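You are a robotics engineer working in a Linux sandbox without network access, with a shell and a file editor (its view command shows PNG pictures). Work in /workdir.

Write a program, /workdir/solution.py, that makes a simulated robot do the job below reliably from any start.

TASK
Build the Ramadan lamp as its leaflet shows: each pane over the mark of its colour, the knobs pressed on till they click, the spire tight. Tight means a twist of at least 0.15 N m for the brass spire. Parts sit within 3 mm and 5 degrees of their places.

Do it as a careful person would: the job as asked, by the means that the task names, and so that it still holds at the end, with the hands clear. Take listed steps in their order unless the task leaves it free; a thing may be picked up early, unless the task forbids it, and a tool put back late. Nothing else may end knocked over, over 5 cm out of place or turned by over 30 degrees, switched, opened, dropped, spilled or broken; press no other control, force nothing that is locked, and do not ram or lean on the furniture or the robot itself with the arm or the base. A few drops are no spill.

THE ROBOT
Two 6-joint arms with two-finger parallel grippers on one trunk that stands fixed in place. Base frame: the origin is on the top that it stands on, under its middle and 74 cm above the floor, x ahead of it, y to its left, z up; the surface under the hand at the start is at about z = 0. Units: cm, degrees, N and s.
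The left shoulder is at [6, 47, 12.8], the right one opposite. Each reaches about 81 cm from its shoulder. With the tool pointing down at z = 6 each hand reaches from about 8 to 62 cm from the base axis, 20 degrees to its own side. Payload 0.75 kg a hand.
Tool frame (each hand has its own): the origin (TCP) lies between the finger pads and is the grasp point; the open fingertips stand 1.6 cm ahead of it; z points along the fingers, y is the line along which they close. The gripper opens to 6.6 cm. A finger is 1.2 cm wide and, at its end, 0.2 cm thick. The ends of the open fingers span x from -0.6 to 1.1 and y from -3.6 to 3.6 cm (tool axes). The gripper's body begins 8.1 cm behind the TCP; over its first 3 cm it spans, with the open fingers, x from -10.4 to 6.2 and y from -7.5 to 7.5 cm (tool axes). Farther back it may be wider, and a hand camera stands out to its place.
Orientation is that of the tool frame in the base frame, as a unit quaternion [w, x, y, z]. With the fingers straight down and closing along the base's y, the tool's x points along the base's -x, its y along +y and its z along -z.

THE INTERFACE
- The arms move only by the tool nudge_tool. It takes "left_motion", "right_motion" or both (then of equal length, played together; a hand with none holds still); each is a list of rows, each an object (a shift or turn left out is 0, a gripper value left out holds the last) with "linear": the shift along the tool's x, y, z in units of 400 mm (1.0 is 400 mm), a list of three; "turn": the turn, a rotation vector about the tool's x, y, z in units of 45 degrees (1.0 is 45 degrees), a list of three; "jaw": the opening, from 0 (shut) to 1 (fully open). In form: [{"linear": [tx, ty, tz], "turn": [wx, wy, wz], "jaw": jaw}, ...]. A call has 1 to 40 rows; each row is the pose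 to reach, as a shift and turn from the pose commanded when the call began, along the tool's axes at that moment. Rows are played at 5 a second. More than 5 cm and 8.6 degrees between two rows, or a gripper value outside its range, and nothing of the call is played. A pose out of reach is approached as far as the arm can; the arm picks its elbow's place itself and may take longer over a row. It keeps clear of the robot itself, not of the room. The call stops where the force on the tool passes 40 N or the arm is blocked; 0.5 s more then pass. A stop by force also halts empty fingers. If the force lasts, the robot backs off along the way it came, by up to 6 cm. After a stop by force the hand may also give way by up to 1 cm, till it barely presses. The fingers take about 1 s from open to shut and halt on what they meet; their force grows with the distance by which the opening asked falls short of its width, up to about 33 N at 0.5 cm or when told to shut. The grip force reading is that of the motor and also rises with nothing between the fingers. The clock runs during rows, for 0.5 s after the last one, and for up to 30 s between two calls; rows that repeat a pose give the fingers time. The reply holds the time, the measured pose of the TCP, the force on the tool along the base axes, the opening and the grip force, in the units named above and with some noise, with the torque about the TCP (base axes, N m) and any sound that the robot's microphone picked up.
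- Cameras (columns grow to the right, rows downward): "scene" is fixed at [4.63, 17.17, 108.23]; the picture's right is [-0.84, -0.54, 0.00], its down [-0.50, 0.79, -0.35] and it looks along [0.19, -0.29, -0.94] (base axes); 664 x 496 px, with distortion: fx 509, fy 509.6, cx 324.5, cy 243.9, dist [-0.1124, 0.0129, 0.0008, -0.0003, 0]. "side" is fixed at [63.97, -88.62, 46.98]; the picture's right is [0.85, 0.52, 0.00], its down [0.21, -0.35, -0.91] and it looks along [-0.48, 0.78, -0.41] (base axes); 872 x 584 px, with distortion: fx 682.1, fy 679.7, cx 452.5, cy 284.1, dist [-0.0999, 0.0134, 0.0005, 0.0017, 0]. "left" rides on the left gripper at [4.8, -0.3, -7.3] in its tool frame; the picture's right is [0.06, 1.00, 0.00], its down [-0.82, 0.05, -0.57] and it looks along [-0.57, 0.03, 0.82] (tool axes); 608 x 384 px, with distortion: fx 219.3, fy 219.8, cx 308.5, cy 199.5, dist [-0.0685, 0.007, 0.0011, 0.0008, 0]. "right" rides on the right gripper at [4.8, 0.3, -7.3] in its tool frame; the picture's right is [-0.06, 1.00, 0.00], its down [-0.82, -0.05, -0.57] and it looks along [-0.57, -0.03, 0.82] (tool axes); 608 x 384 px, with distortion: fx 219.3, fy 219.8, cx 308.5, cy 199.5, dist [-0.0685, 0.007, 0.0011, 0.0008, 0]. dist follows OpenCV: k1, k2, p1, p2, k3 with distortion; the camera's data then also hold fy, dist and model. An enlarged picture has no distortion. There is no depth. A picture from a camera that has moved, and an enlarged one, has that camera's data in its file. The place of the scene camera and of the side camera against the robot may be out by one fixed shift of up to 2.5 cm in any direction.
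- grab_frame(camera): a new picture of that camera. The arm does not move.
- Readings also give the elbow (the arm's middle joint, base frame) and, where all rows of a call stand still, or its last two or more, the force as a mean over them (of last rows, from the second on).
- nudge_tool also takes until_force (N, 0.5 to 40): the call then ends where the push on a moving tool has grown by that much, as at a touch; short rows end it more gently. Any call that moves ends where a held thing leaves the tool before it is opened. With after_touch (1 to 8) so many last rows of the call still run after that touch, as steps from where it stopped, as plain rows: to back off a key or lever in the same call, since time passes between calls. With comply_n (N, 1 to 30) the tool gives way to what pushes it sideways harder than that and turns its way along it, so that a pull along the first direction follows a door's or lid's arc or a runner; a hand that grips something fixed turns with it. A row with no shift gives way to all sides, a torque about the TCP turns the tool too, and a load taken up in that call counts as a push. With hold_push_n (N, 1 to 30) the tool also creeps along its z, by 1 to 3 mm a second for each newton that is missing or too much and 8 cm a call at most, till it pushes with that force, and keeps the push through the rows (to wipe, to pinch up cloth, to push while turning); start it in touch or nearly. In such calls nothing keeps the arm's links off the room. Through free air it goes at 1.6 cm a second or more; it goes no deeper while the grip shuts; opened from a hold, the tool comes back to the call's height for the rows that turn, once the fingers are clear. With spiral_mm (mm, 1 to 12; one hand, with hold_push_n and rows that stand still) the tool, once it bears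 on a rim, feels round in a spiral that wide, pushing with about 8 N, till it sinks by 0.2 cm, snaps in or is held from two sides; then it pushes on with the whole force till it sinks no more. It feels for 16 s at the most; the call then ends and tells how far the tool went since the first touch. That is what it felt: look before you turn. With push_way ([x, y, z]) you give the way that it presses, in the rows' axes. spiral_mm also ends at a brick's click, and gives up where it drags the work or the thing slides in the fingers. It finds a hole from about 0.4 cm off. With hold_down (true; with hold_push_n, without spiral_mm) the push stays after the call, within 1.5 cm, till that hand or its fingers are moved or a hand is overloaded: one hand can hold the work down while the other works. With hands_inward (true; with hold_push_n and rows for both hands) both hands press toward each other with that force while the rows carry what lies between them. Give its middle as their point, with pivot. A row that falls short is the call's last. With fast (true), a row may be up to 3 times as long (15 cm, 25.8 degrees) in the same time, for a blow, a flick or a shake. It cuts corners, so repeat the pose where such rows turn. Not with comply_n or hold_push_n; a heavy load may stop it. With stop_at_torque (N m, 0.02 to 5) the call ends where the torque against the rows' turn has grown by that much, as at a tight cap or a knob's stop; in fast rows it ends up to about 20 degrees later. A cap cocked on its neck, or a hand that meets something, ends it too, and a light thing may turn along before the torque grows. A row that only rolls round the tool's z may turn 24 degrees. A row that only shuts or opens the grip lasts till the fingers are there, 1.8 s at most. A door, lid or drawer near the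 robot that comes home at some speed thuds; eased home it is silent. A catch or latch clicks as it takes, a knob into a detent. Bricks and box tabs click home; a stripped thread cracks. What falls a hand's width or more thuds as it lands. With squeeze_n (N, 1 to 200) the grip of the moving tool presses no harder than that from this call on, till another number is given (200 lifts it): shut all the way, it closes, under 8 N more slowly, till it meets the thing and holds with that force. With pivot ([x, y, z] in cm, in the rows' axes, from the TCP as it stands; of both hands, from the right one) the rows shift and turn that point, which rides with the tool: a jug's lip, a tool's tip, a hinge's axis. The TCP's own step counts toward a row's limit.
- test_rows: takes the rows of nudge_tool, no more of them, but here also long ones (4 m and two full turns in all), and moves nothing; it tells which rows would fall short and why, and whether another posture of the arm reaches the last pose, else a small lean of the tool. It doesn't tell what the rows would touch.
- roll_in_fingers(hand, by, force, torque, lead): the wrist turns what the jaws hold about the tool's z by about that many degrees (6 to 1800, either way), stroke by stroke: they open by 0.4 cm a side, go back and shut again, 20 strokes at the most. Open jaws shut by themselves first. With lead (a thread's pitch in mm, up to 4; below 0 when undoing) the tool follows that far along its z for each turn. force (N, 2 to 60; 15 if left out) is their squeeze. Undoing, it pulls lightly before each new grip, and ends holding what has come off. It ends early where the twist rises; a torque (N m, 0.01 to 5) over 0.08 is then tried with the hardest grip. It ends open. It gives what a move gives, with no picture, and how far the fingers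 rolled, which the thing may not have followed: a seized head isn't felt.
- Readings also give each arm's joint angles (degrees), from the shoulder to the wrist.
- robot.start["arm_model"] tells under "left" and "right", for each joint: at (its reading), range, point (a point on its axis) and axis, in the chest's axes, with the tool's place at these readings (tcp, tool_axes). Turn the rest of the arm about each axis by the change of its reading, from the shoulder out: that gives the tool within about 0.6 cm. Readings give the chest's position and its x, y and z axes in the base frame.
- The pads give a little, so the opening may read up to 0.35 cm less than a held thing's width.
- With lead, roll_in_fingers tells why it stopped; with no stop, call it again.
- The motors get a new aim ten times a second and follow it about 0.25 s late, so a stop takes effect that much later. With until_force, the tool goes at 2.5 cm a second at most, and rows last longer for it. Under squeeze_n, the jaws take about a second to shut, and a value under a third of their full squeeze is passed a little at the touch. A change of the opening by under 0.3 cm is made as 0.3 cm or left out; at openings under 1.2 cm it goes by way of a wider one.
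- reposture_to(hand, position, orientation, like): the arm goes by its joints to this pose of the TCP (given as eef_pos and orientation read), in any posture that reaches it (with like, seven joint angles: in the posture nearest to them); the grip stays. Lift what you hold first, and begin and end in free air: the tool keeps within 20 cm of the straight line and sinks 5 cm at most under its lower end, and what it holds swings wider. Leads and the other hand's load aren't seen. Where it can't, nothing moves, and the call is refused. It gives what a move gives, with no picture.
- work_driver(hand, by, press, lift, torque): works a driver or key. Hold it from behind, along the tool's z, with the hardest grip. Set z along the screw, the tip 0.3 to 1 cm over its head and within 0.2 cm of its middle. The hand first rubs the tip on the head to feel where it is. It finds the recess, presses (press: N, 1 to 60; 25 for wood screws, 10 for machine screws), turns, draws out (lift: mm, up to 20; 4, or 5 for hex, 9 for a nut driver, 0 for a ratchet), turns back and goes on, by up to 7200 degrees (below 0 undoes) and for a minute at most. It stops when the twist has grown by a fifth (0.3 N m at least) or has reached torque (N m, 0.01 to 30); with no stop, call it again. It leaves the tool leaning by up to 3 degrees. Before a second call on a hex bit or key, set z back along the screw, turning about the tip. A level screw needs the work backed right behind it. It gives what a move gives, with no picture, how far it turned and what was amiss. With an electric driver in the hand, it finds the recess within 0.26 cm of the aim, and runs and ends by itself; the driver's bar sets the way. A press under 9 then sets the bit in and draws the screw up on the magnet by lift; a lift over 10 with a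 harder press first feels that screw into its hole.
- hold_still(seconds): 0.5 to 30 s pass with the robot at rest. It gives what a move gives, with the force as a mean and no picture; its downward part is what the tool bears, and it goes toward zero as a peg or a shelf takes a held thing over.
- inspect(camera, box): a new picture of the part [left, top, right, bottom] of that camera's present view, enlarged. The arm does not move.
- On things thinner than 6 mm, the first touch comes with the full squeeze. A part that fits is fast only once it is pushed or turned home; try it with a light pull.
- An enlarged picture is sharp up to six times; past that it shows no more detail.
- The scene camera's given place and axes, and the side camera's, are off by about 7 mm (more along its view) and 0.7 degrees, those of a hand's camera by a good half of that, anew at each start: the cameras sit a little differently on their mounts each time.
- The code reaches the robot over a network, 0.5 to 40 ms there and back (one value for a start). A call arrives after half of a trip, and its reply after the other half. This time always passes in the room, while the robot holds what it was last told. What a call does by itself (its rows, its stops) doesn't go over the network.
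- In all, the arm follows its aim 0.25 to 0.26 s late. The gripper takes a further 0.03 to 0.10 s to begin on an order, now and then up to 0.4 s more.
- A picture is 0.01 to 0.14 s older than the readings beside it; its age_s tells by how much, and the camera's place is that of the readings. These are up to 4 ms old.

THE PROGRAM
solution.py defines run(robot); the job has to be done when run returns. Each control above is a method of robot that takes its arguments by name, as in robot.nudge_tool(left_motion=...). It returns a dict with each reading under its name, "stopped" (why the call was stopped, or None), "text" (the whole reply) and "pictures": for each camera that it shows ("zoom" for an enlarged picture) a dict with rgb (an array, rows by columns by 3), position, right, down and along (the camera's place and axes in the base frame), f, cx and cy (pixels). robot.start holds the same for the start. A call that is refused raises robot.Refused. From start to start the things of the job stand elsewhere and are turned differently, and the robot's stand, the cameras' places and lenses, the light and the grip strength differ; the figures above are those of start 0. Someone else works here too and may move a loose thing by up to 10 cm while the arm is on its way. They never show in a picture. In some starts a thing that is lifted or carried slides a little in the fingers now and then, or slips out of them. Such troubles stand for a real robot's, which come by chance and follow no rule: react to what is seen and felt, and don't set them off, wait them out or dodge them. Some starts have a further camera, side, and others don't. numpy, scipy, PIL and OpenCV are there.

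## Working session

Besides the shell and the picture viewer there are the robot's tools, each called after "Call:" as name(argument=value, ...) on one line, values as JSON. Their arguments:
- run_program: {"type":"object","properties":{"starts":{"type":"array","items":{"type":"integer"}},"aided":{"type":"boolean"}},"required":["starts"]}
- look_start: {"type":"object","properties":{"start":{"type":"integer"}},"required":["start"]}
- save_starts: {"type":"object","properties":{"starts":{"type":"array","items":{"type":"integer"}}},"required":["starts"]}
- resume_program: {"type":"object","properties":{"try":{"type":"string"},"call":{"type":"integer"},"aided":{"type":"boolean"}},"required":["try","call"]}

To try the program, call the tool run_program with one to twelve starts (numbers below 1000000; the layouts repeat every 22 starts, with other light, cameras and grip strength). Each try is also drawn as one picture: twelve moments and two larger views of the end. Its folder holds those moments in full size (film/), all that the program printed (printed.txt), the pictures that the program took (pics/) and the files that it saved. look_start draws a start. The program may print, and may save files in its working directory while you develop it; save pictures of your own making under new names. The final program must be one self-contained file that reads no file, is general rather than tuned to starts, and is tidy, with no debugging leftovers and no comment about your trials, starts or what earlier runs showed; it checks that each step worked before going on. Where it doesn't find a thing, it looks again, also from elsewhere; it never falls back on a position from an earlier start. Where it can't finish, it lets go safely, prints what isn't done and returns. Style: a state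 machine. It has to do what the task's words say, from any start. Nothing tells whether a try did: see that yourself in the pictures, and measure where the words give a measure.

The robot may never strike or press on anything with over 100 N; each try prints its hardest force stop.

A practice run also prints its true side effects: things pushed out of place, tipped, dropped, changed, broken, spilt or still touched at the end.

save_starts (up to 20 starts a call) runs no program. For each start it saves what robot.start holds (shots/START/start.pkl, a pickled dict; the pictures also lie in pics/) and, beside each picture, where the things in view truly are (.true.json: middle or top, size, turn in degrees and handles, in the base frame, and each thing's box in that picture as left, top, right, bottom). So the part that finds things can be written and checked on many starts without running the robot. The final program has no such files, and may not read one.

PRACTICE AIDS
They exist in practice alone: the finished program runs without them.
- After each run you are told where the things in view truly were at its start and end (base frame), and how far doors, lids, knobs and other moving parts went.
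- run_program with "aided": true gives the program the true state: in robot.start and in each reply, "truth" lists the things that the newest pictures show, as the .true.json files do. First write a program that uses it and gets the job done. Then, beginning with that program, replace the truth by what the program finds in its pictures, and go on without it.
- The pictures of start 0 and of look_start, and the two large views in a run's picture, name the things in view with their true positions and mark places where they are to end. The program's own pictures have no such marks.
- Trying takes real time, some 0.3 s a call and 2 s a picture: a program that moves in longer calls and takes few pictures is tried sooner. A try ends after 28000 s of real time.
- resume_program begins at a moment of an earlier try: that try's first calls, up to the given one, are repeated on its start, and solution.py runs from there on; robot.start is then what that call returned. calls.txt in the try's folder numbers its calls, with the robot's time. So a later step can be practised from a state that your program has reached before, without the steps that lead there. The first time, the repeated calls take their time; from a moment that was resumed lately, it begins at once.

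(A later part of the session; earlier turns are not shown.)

View /workdir/tmp/m.jpg

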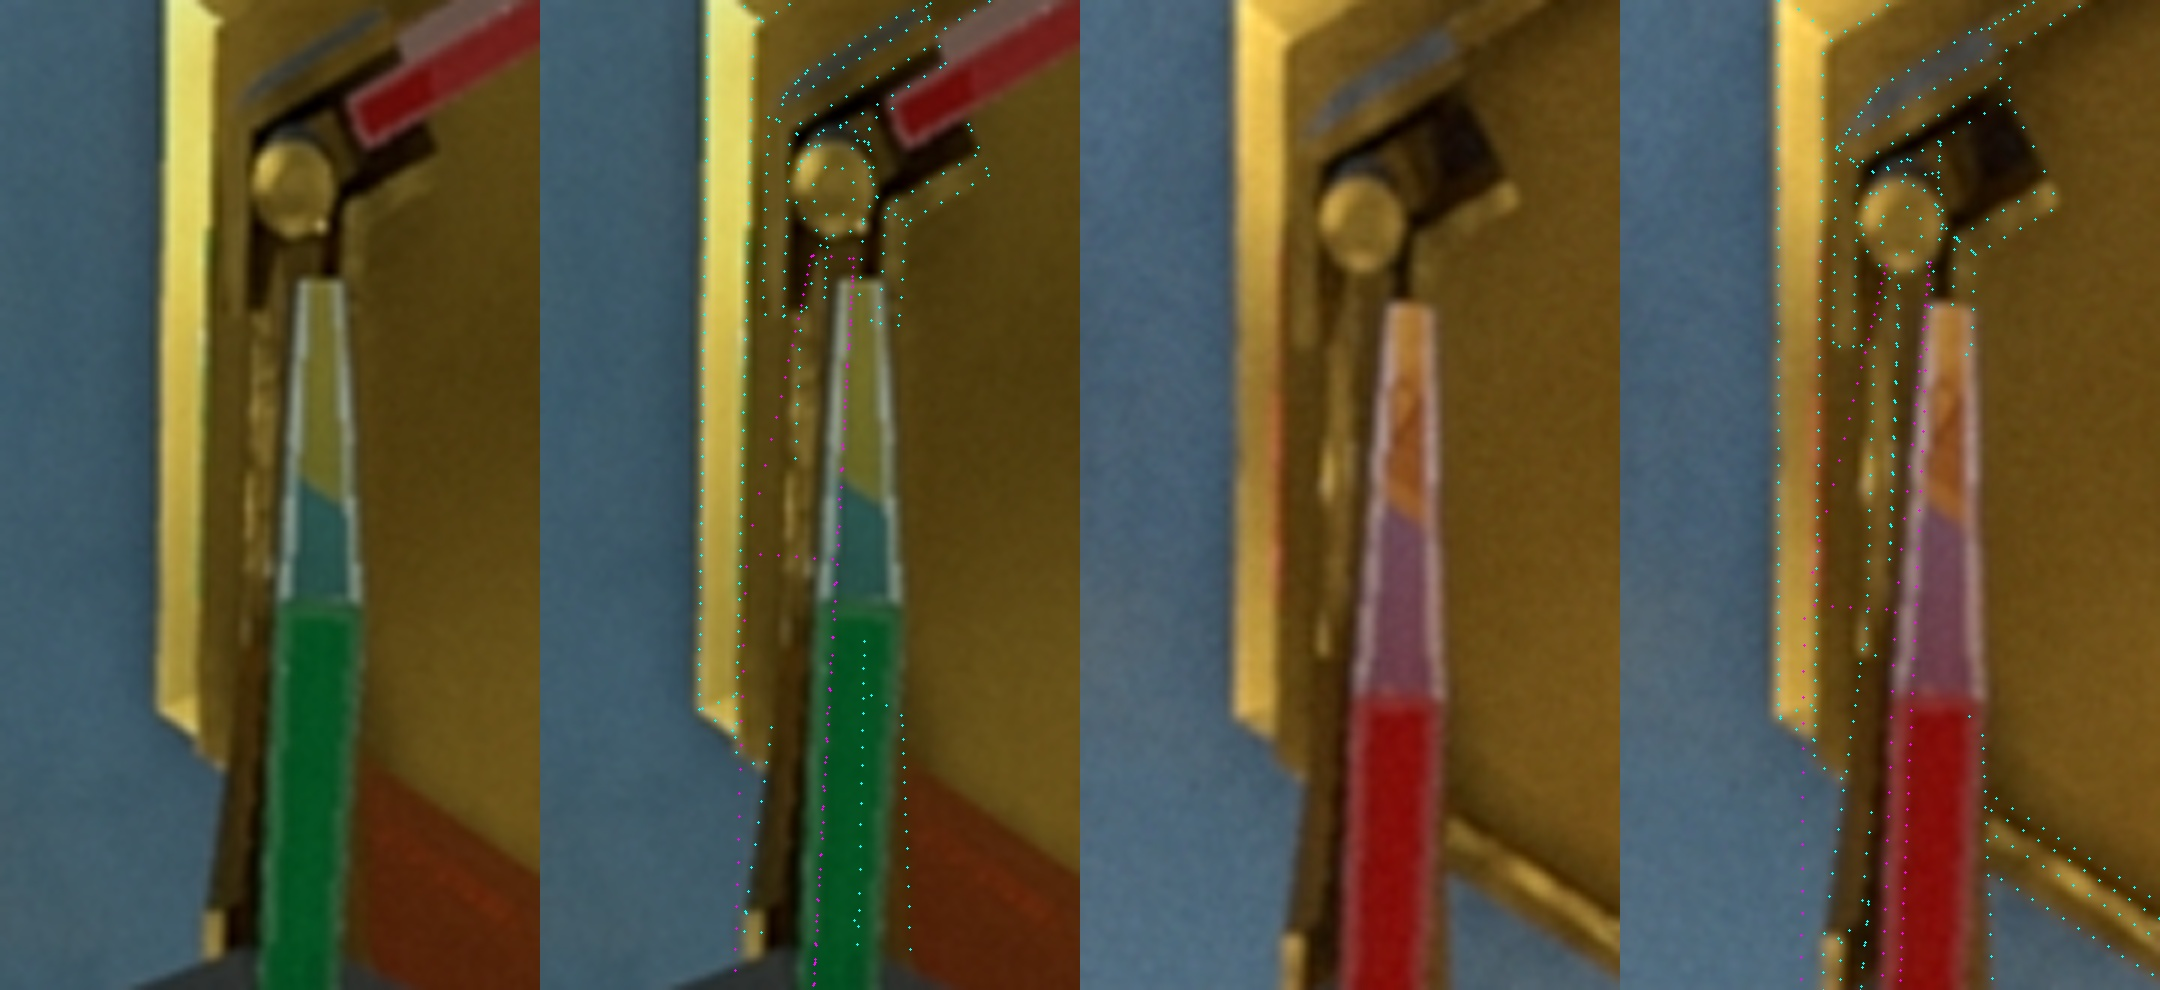

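```bash
cd /workdir; wc -l src/*.py; cat solution.py
```

```text
   120 src/a_geometry.py
   239 src/b_arm.py
   126 src/c_shapes.py
   300 src/d_vision.py
   146 src/e2_things.py
   124 src/e_room.py
   297 src/f_bench.py
   113 src/g_survey.py
   229 src/h_plan.py
   361 src/i_skills.py
   260 src/j_machine.py
  2315 total
import sys; sys.path.insert(0,'/workdir/dev')
from drive import *
def run(robot):
    real,count=j_machine.press,[0]
    def press(*a):
        count[0]+=1
        if count[0] not in (2,): real(*a)
    j_machine.press=press
    go(robot,pics=1)
```

```bash
cd /workdir; cat src/i_skills.py
```

```text
from h_plan import *

# ------------------------------------------------------------------------------- handling the parts

RESTING = np.array([0.15, 0.15, 0.03, 1.0, 1.0, 3.0])  # doubts in cm and degrees: about a thing that rests,
IN_FINGERS = np.array([0.3, 0.08, 0.3, 0.8, 4.0, 1.0])  # about a thing in the fingers, along the tool's axes,
ARM_DOUBT = np.array([0.12, 0.12, 0.12, 0.25, 0.25, 0.3])  # and about where a calibrated arm is
COLLAR_PLAY = np.array([0.08, 0.08, 0.02, 0.1, 0.1, 0.6])  # on its pins
PITCH, TIGHT = 0.1, 0.15  # of the spire's thread, in cm and N m
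SLIDE = [1.5, 0.2, 1.5, 0, 30, 0]  # how far a part is looked for that may have slid in the fingers


class Lost(Setback):
    """A thing is not where it was believed to be."""

    def __init__(self, thing):
        super().__init__(f"the {thing.kind.name} is not where it was")
        self.thing = thing


def locate(bench, arm, thing, doubt, afresh=False):
    """Measures a resting thing with the arm's camera from where that is; gives how far its pose has changed."""
    shape, before = thing.kind.shape, thing.pose
    view = photograph(arm, thing.middle, shape.radius + 1.5 + doubt)
    others = bench.bodies(thing)
    pose, fits = recognise(thing, [view], others, doubt, afresh)
    sighting, leeway = Sighting(view, shape, pose, others), min(0.15 * shape.radius, 0.9)
    if shape is not PANE:  # seen from above, its edges are too like those of the rack
        search_edges([sighting], shift(*carry(pose, shape.middle)), RESTING, [leeway, leeway, 0, 0, 0, 8], 3)
    note("locate", thing.kind.name, round(fits, 2), round(sighting.agreeing, 2), carry(sighting.pose, shape.middle), round(lean(sighting.pose)), view=view, bodies=[(shape, sighting.pose)])
    if fits < (0.3 if shape is PANE else 0.55):
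        raise Lost(thing)
    thing.pose = sighting.pose
    bench.set_down(thing)
    return norm(thing.middle - carry(before, shape.middle))


def examine(bench, thing):
    """A close look at a thing from above, to see where and how it lies."""
    arm = min(bench.arms, key=lambda arm: norm(arm.shoulder[:3, 3] - thing.middle))
    bench.take_over(arm)
    bench.face(arm, thing, thing.kind.shape.radius + np.array([14, 18, 24]), [0, 12, 25, 40], lambda ways: 4 * ways[:, 2])
    locate(bench, arm, thing, 0.8, afresh=thing.kind.shape.radius < 3)


def sight(bench, arms, thing, seat, axes, doubt, limits):
    """Measures a part and the lamp at its seat together, with the arms' cameras and in the first arm's reckoning.

    Gives the poses of the part and of the seat, and the share of the part's edges that the pictures bear out.
    """
    shape, base, hands = thing.kind.shape, bench.the(seat.base), bench.left.bodies + bench.right.bodies
    focus = (carry(bench.pose_of(seat), (0, 0, seat.entry)) + 2 * thing.middle) / 3
    landmarks = [(base, ())] + ([(bench.the(collar), (3,))] if seat.kind is knob else [])
    of_part, groups = [], []
    for arm, apart in zip(arms, ((), (2,))):
        close = photograph(arm, *((thing.middle, shape.radius + 1) if shape.radius > 3 else (focus, 3.4)))
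        wide = photograph(arm, (base.middle + focus) / 2, base.kind.shape.radius + 1)
        of_part.append(Sighting(close, shape, thing.pose, bench.bodies(thing) + hands, (0, *apart)))
        groups.append([Sighting(view, *mark.body, bench.bodies(mark) + hands, (*own, 1, *apart))
                       for mark, own in landmarks for view in (close, wide)])
    of_lamp, first, last = sum(groups, []), groups[0][0], groups[-1][0]
    doubts = [(axes, doubt), (shift(*focus), 1.5 * ARM_DOUBT), (shift(*focus), ARM_DOUBT), (base.pose, COLLAR_PLAY)]
    search_edges(of_lamp, base.pose, 1.5 * ARM_DOUBT, [1.5, 1.5, 0, 0, 0, 12], 2)
    for group in groups:
        if agreeing(group) < 0.7 and sum(sighting.points for sighting in group) > 120:
            search_edges(group, shift(*focus), 1.5 * ARM_DOUBT, [0.6, 0.6, 0.5, 0, 0, 0], 3)
    match_together(of_lamp, doubts, (0.2, *FINE))
    of_part[-1].pose = last.pose @ inv(first.pose) @ thing.pose
    search_edges(of_part, axes, doubt, limits)
    match_together(of_part + of_lamp, doubts, FINE)
    note("sight", thing.kind.name, six_of(inv(axes) @ of_part[0].pose @ inv(thing.pose) @ axes), "base", carry(first.pose @ inv(base.pose), focus) - focus,
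         carry(last.pose @ inv(first.pose), focus) - focus, " ".join("%.2f/%d" % (s.agreeing, s.points) for s in of_part + of_lamp), sightings=of_part + of_lamp)
    if agreeing(of_lamp) < 0.45 and sum(sighting.points for sighting in of_lamp) > 100:
        raise Lost(base)
    if norm(carry(first.pose @ inv(base.pose), focus) - focus) > 0.35 and agreeing(of_lamp) > 0.65:
        bench.move_lamp(shift(*(first.pose - base.pose)[:2, 3]) @ bench.the(frame).pose)
    return of_part[0].pose, first.pose @ seat.place, agreeing(of_part)


def faces(arm, thing):
    """Whether a thing lies in the part of the camera's picture above the fingers."""
    x, y, z = carry(inv(arm.tool @ arm.eye), thing.middle)
    return 5 < z < 45 and abs(x) < z and -0.8 * z < y < 0.3 * z


def watch(bench, arm, thing, seat):
    """Brings the other camera to where it sees this arm's part, and the seat, from the side."""
    other, across = bench.other(arm), arm.tool[:3, 1]
    bench.back_out(other)
    other.set_jaw(JAW)
    bench.face(other, thing, thing.kind.shape.radius + np.array([15, 20, 26, 33]), [50, 65, 80],
               lambda ways: np.minimum(abs(ways @ across), 0.8) - ways[:, 2], np.linspace(-seat.hover, 3, 4))


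def close_in(bench, move):
    """Brings the open hand before a grip and has a last look; gives the grip's pose and the side from which it is taken."""
    arm, thing, grip = move.arm, move.thing, move.grip
    bench.take_over(arm, grip.opening)
    pose = thing.pose @ move.twin
    way = away(pose @ grip.pose)
    bench.come_to(arm, pose @ grip.pose, way, LOOK)
    if thing in bench.lamp:
        pose, move.place, _ = sight(bench, [arm], thing, move.seat, thing.pose, RESTING, [0.5, 0.5, 0, 0, 0, 0])
    elif locate(bench, arm, thing, 0.4) > 0.8:
        raise Setback(f"the {thing.kind.name} has shifted")
    else:
        pose = thing.rest = thing.pose
    return pose @ move.twin @ grip.pose, way


def grasp(bench, move):
    """Shuts the fingers on a part that lies on the table or sits on its seat."""
    arm, thing, grip = move.arm, move.thing, move.grip
    tool, way = close_in(bench, move)
    reach = 0.8 + min(carry(thing.pose, thing.kind.shape.corners)[:, 2].max() - carry(tool, PAD)[2], 2.2)
    arm.step_to(shift(*way * (reach + 0.6)) @ tool, 1.2)
    left = arm.feed(tool, way, step=0.3, push=0.6)
    arm.ease(way)
    note("at grip", round(left, 2), arm.miss(tool, PAD), arm.force)
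    if left > 0.5:
        raise Setback(f"the fingers do not get down beside the {thing.kind.name}")
    off = six_of(inv(arm.tool) @ tool)
    arm.set_jaw(0)
    note("width", arm.width)
    if not -0.45 < arm.width - grip.width < 0.25 or arm.width < 0.08:
        arm.set_jaw(grip.opening)
        raise Setback(f"the fingers have not got the {thing.kind.name}")
    arm.held, arm.grip = thing, motion(off * (1, 0, 1, 0, 1, 0)) @ inv(grip.pose)


def push_out(bench, thing):
    """Pushes a part that is hemmed in along the table with the shut fingers."""
    arm, tool, stroke = plan_push(bench, thing)
    note("push", arm.side, round(180 - lean(tool)), stroke)
    bench.take_over(arm, 0)
    bench.come_to(arm, tool, UP, 2.5)
    if arm.feed(tool, step=0.3, push=0.5) > 0.5:
        raise Setback(f"the fingers do not get down behind the {thing.kind.name}")
    left = arm.feed(shift(*stroke) @ tool, -unit(stroke), step=0.5, push=0.8)
    note("pushed", round(left, 2), arm.force)
    arm.ease(-unit(stroke))
    thing.pose = shift(*unit(stroke) * max(norm(stroke) - left - 0.7, 0)) @ thing.pose
    arm.step_to(shift(*UP - 0.7 * unit(stroke)) @ arm.tool, 0.6)
    bench.back_out(arm)


def lift(bench, arm):
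    arm.step_to(shift(z=1.5) @ arm.tool, 0.6)
    bench.back_out(arm)


def draw_off(arm, height):
    """Raises the held part out of its guide, unless it sticks there; gives whether it has come."""
    left = arm.feed(shift(z=height) @ arm.tool, -UP, step=0.4, push=0.8, steer=False)
    note("drawn", round(left, 2), arm.force)
    arm.ease(-UP)
    return left < 0.3


def let_go(arm, opening):
    arm.ease()
    thing, arm.held = arm.held, None
    thing.pose = arm.tool @ arm.grip
    arm.set_jaw(opening)
    arm.step_to(shift(z=1.2) @ arm.tool, 0.6)


def put_down(bench, move):
    arm = move.arm
    tool = move.goal @ inv(arm.grip)
    bench.park(bench.other(arm))
    bench.come_to(arm, tool, UP, 1.5)
    arm.feed(tool, step=0.2, push=0.4, beyond=1.2)
    note("put", arm.miss(tool, PAD), arm.force)
    let_go(arm, move.grip.opening)
    move.thing.pose = shift(*(move.thing.pose - move.goal)[:2, 3]) @ move.goal
    bench.back_out(arm)


def line_up(bench, move, arms):
    """Measures the held part against its seat; gives the pose of the tool at which it sits there."""
    arm, thing = move.arm, move.thing
    thing.pose = arm.tool @ arm.grip
    pose, place, seen = sight(bench, arms, thing, move.seat, arm.tool @ shift(*PAD - (0, 0, 0.6)), IN_FINGERS, SLIDE)
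    if len(arms) > 1:
        if seen < 0.55:
            raise Setback(f"the {thing.kind.name} is not to be made out in the fingers")
        arm.grip = inv(arm.tool) @ pose
    move.place = place
    return place @ move.goal @ inv(arm.grip)


def feed_in(arm, seat, tool):
    """Lowers a part that is lined up into its guide and along that; gives how far it has stayed above its place."""
    foot = arm.grip[:3, 3]
    left = arm.feed(shift(z=seat.entry + 0.1) @ tool, point=foot, push=0.6)
    note("over", arm.miss(tool, foot), arm.force)
    if left < 0.5 and seat.kind is spire:
        arm.feed(tool, point=foot, step=0.1, steer=False, push=0.35)
    elif left < 0.5 and arm.feed(shift(z=max(seat.entry - 0.6, 0)) @ tool, point=foot, steer=False, push=0.7) < 0.25:
        note("in", round(arm.lead, 2), arm.miss(tool, foot), arm.force)
        arm.feed(tool, point=foot, step=0.4, steer=False, push=0.6, beyond=0.4)
    note("home", round(arm.lead, 2), arm.miss(tool, foot), arm.force)
    arm.ease()
    return arm.miss(tool, foot)[2]


def insert(bench, move):
    """Lines the held part up over its seat and feeds it in, till both cameras show that it may be let go."""
    arm, thing, seat = move.arm, move.thing, move.seat
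    arms, hover = [arm, bench.other(arm)], shift(z=seat.hover)
    goal = bench.pose_of(seat) @ move.goal
    bench.come_to(arm, goal @ inv(arm.grip), UP, max(seat.hover + 1.3, PIN_TOP + 1.5 - goal[2, 3]))
    arm.step_to(hover @ line_up(bench, move, [arm]), 1.0)
    thing.pose = arm.tool @ arm.grip
    watch(bench, arm, thing, seat)
    near_enough = 0.6 if seat.kind is spire else max(0.45, seat.entry / 4)
    fed = False
    for attempt in range(8):
        tool = line_up(bench, move, arms)
        off = inv(move.place) @ arm.tool @ arm.grip
        note("off", six_of(inv(move.goal) @ off))
        if fed and off[2, 3] < near_enough and norm(off[:2, 3]) < 0.45:
            return
        rise = seat.hover - carry(off, thing.kind.shape.corners)[:, 2].min()
        if rise > 0.3 and not draw_off(arm, rise) and fed:
            return
        if attempt == 7 or not allowed(arm.solve(np.array([tool, hover @ tool]))).all():
            break
        arm.step_to(hover @ tool, 0.6)
        fed = lean(off) < 4 and feed_in(arm, seat, tool) < near_enough + 0.1
        if arm.clicked:
            return
    raise Setback(f"the {thing.kind.name} does not go in")


def press(arm, point, most):
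    """Presses a knob straight down, at a point in the tool's axes, till it clicks.
    A light push is left on it, for the least pull takes it off again."""
    floor, added = carry(arm.tool, point)[2] - 0.5, 0
    while not arm.clicked and arm.force[2] < most and carry(arm.tool, point)[2] > floor and added < 1.6 * most:
        arm.bear_down(point, 3.5)
        added += 3.5
        if arm.force[2] > 21 and not arm.clicked:
            arm.sway(point, 6)
        note("press", round(carry(arm.tool, point)[2] - floor + 0.3, 2), arm.force, arm.width)
    if added > 9:
        arm.bear_down(point, 9 - added)


def press_on_tip(bench, move):
    """Presses a knob that is on its pin with a flank of the shut fingers, which cannot slip there."""
    arm, tip = move.arm, carry(inv(move.grip.pose), KNOB_TIP)
    tool = bench.pose_of(move.seat) @ move.twin @ move.grip.pose
    bench.take_over(arm, 0)
    bench.come_to(arm, tool, UP, 1.6)
    arm.clicked = False
    left = arm.feed(tool, point=tip, step=0.2, push=0.5, beyond=1.0)
    note("on tip", round(left, 2), arm.miss(tool, tip), arm.force)
    if abs(left) < 0.8:
        press(arm, tip, 33)
    arm.ease()
    arm.step_to(shift(z=2) @ arm.tool, 0.6)
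    bench.back_out(arm)


def roll_range(bench, arm):
    """The angles between which the last joint may turn where the hand is."""
    angles = fan(150, 15)
    q = np.c_[np.tile(arm.q[:5], (len(angles), 1)), angles]
    blocked = angles[gaps(arm, q, bench.obstacles(), arm.width)[1] < 0.5]
    return (blocked[blocked < arm.q[5]].max(initial=-165) + 15, blocked[blocked > arm.q[5]].min(initial=165) - 15)


def twist(arm, axis, end):
    """Turns the held spire about its rod till the last joint is at an angle; gives whether it is tight before that."""
    torques, ceiling = [0] * 5, (arm.tool @ arm.grip)[2, 3]
    while end - arm.q[5] > 7 and len(torques) < 45:
        pose = arm.tool @ arm.grip
        arm.step_to(shift(*axis, min(pose[2, 3], ceiling)) @ turn(Z, heading(pose[:3, 0]) - min(end - arm.q[5], 13)) @ inv(arm.grip))
        torques.append(abs(arm.torque[2]))
        note("twist", "%.2f" % torques[-1], (arm.tool @ arm.grip)[:3, 3] - (*axis, 24), arm.width, round(arm.force[2]))
        if torques[-1] > TIGHT + 0.12 and torques[-2] > TIGHT or min(torques[-5:]) > TIGHT + 0.05:
            return True
    return False


def screw(bench, move):
    """Turns the held spire down its thread, stroke by stroke; gives whether it has been tight in two grips running."""
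    arm, axis, tight = move.arm, move.place[:2, 3], False
    bench.park(bench.other(arm))
    first, last = roll_range(bench, arm)
    height = min((arm.tool @ arm.grip - move.place)[2, 3], 0.5)
    for _ in range(16):
        arm.set_jaw(4.8)
        arm.adjust(np.eye(6)[5] * ((max(first, min(arm.q[5], last - 90)) if tight else first) - arm.q[5]))
        arm.grip = inv(move.grip.pose)
        arm.settle(shift(*axis, move.place[2, 3] + height) @ turn(Z, heading((arm.tool @ arm.grip)[:3, 0])) @ move.grip.pose, 0.08, PAD)
        arm.slacken()
        arm.set_jaw(0)
        if abs(arm.width - move.grip.width) > 0.45:
            raise Setback("the fingers have not got the spire")
        arm.bear_down(PAD, 3)
        begin, was_tight = arm.q[5], tight
        tight = twist(arm, axis, last)
        note("stroke", tight, round(arm.q[5] - begin))
        if tight and was_tight and arm.q[5] - begin < 80:
            return True
        height = max(0, height - PITCH * (arm.q[5] - begin) / 360)
    return False


def sits(bench, seat, height):
    """Whether a part, as it was last measured, stands straight on its seat and less than a height above its place."""
    off = inv(bench.pose_of(seat)) @ seat.thing.pose
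    aside = off[1:2, 3] if seat.kind.shape is PANE else off[:2, 3]  # a pane's side edges are hidden in the grooves
    return norm(aside) < 0.25 and off[2, 3] < height and lean(off) < 4.5


def look_at_seat(bench, arm, seat):
    """Measures a part against its seat with both cameras, from new places if need be; gives whether it is there."""
    thing, other = seat.thing, bench.other(arm)
    for attempt in range(3):
        if attempt or not faces(other, thing):
            watch(bench, arm, thing, seat)
        if attempt or not faces(arm, thing):
            watch(bench, other, thing, seat)
        limits = [0.5, 0.5, 0.5 + attempt * seat.entry / 2, 6 * attempt, 6 * attempt, 0]
        pose, place, seen = sight(bench, [arm, other], thing, seat, thing.pose, RESTING * (1, 1, 5, 1, 1, 1), limits)
        note("seated", six_of(inv(place) @ pose), round(seen, 2))
        if seen > 0.55:
            thing.pose = bench.pose_of(seat) @ inv(place) @ pose
            return True
        bench.setbacks += 1
    return False


def pull_frame(bench, arm, grip, poses):
    """Slides the frame along the table by one post."""
    lamp = bench.the(frame)
    bench.take_over(arm, 3.0)
    bench.come_to(arm, poses[0] @ grip, UP, 6)
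    sighting = Sighting(photograph(arm, lamp.middle, 10), *lamp.body, bench.bodies(lamp))
    match_together([sighting], [(lamp.pose, 1.5 * ARM_DOUBT)])
    note("before pull", round(sighting.agreeing, 2))
    if sighting.agreeing < 0.55:
        raise Lost(lamp)
    arm.step_to(shift(z=3.8) @ poses[0] @ grip, 1.0)
    if arm.feed(poses[0] @ grip, step=0.5, push=0.6) > 0.5:
        raise Setback("the fingers do not get round the post")
    arm.set_jaw(0)
    note("post", arm.width)
    try:
        for pose in [*poses[2::2][:-1], poses[-1]]:
            arm.step_to(pose @ grip, 0.7)
            note("pull", arm.miss(pose @ grip, PAD), arm.force, arm.width)
    finally:
        pose = arm.tool @ inv(grip)
        bench.move_lamp(shift(*pose[:2, 3]) @ turn(Z, heading(pose[:3, 0])) @ inv(poses[0]) @ lamp.pose)
        arm.set_jaw(3.6)
    bench.back_out(arm)
```

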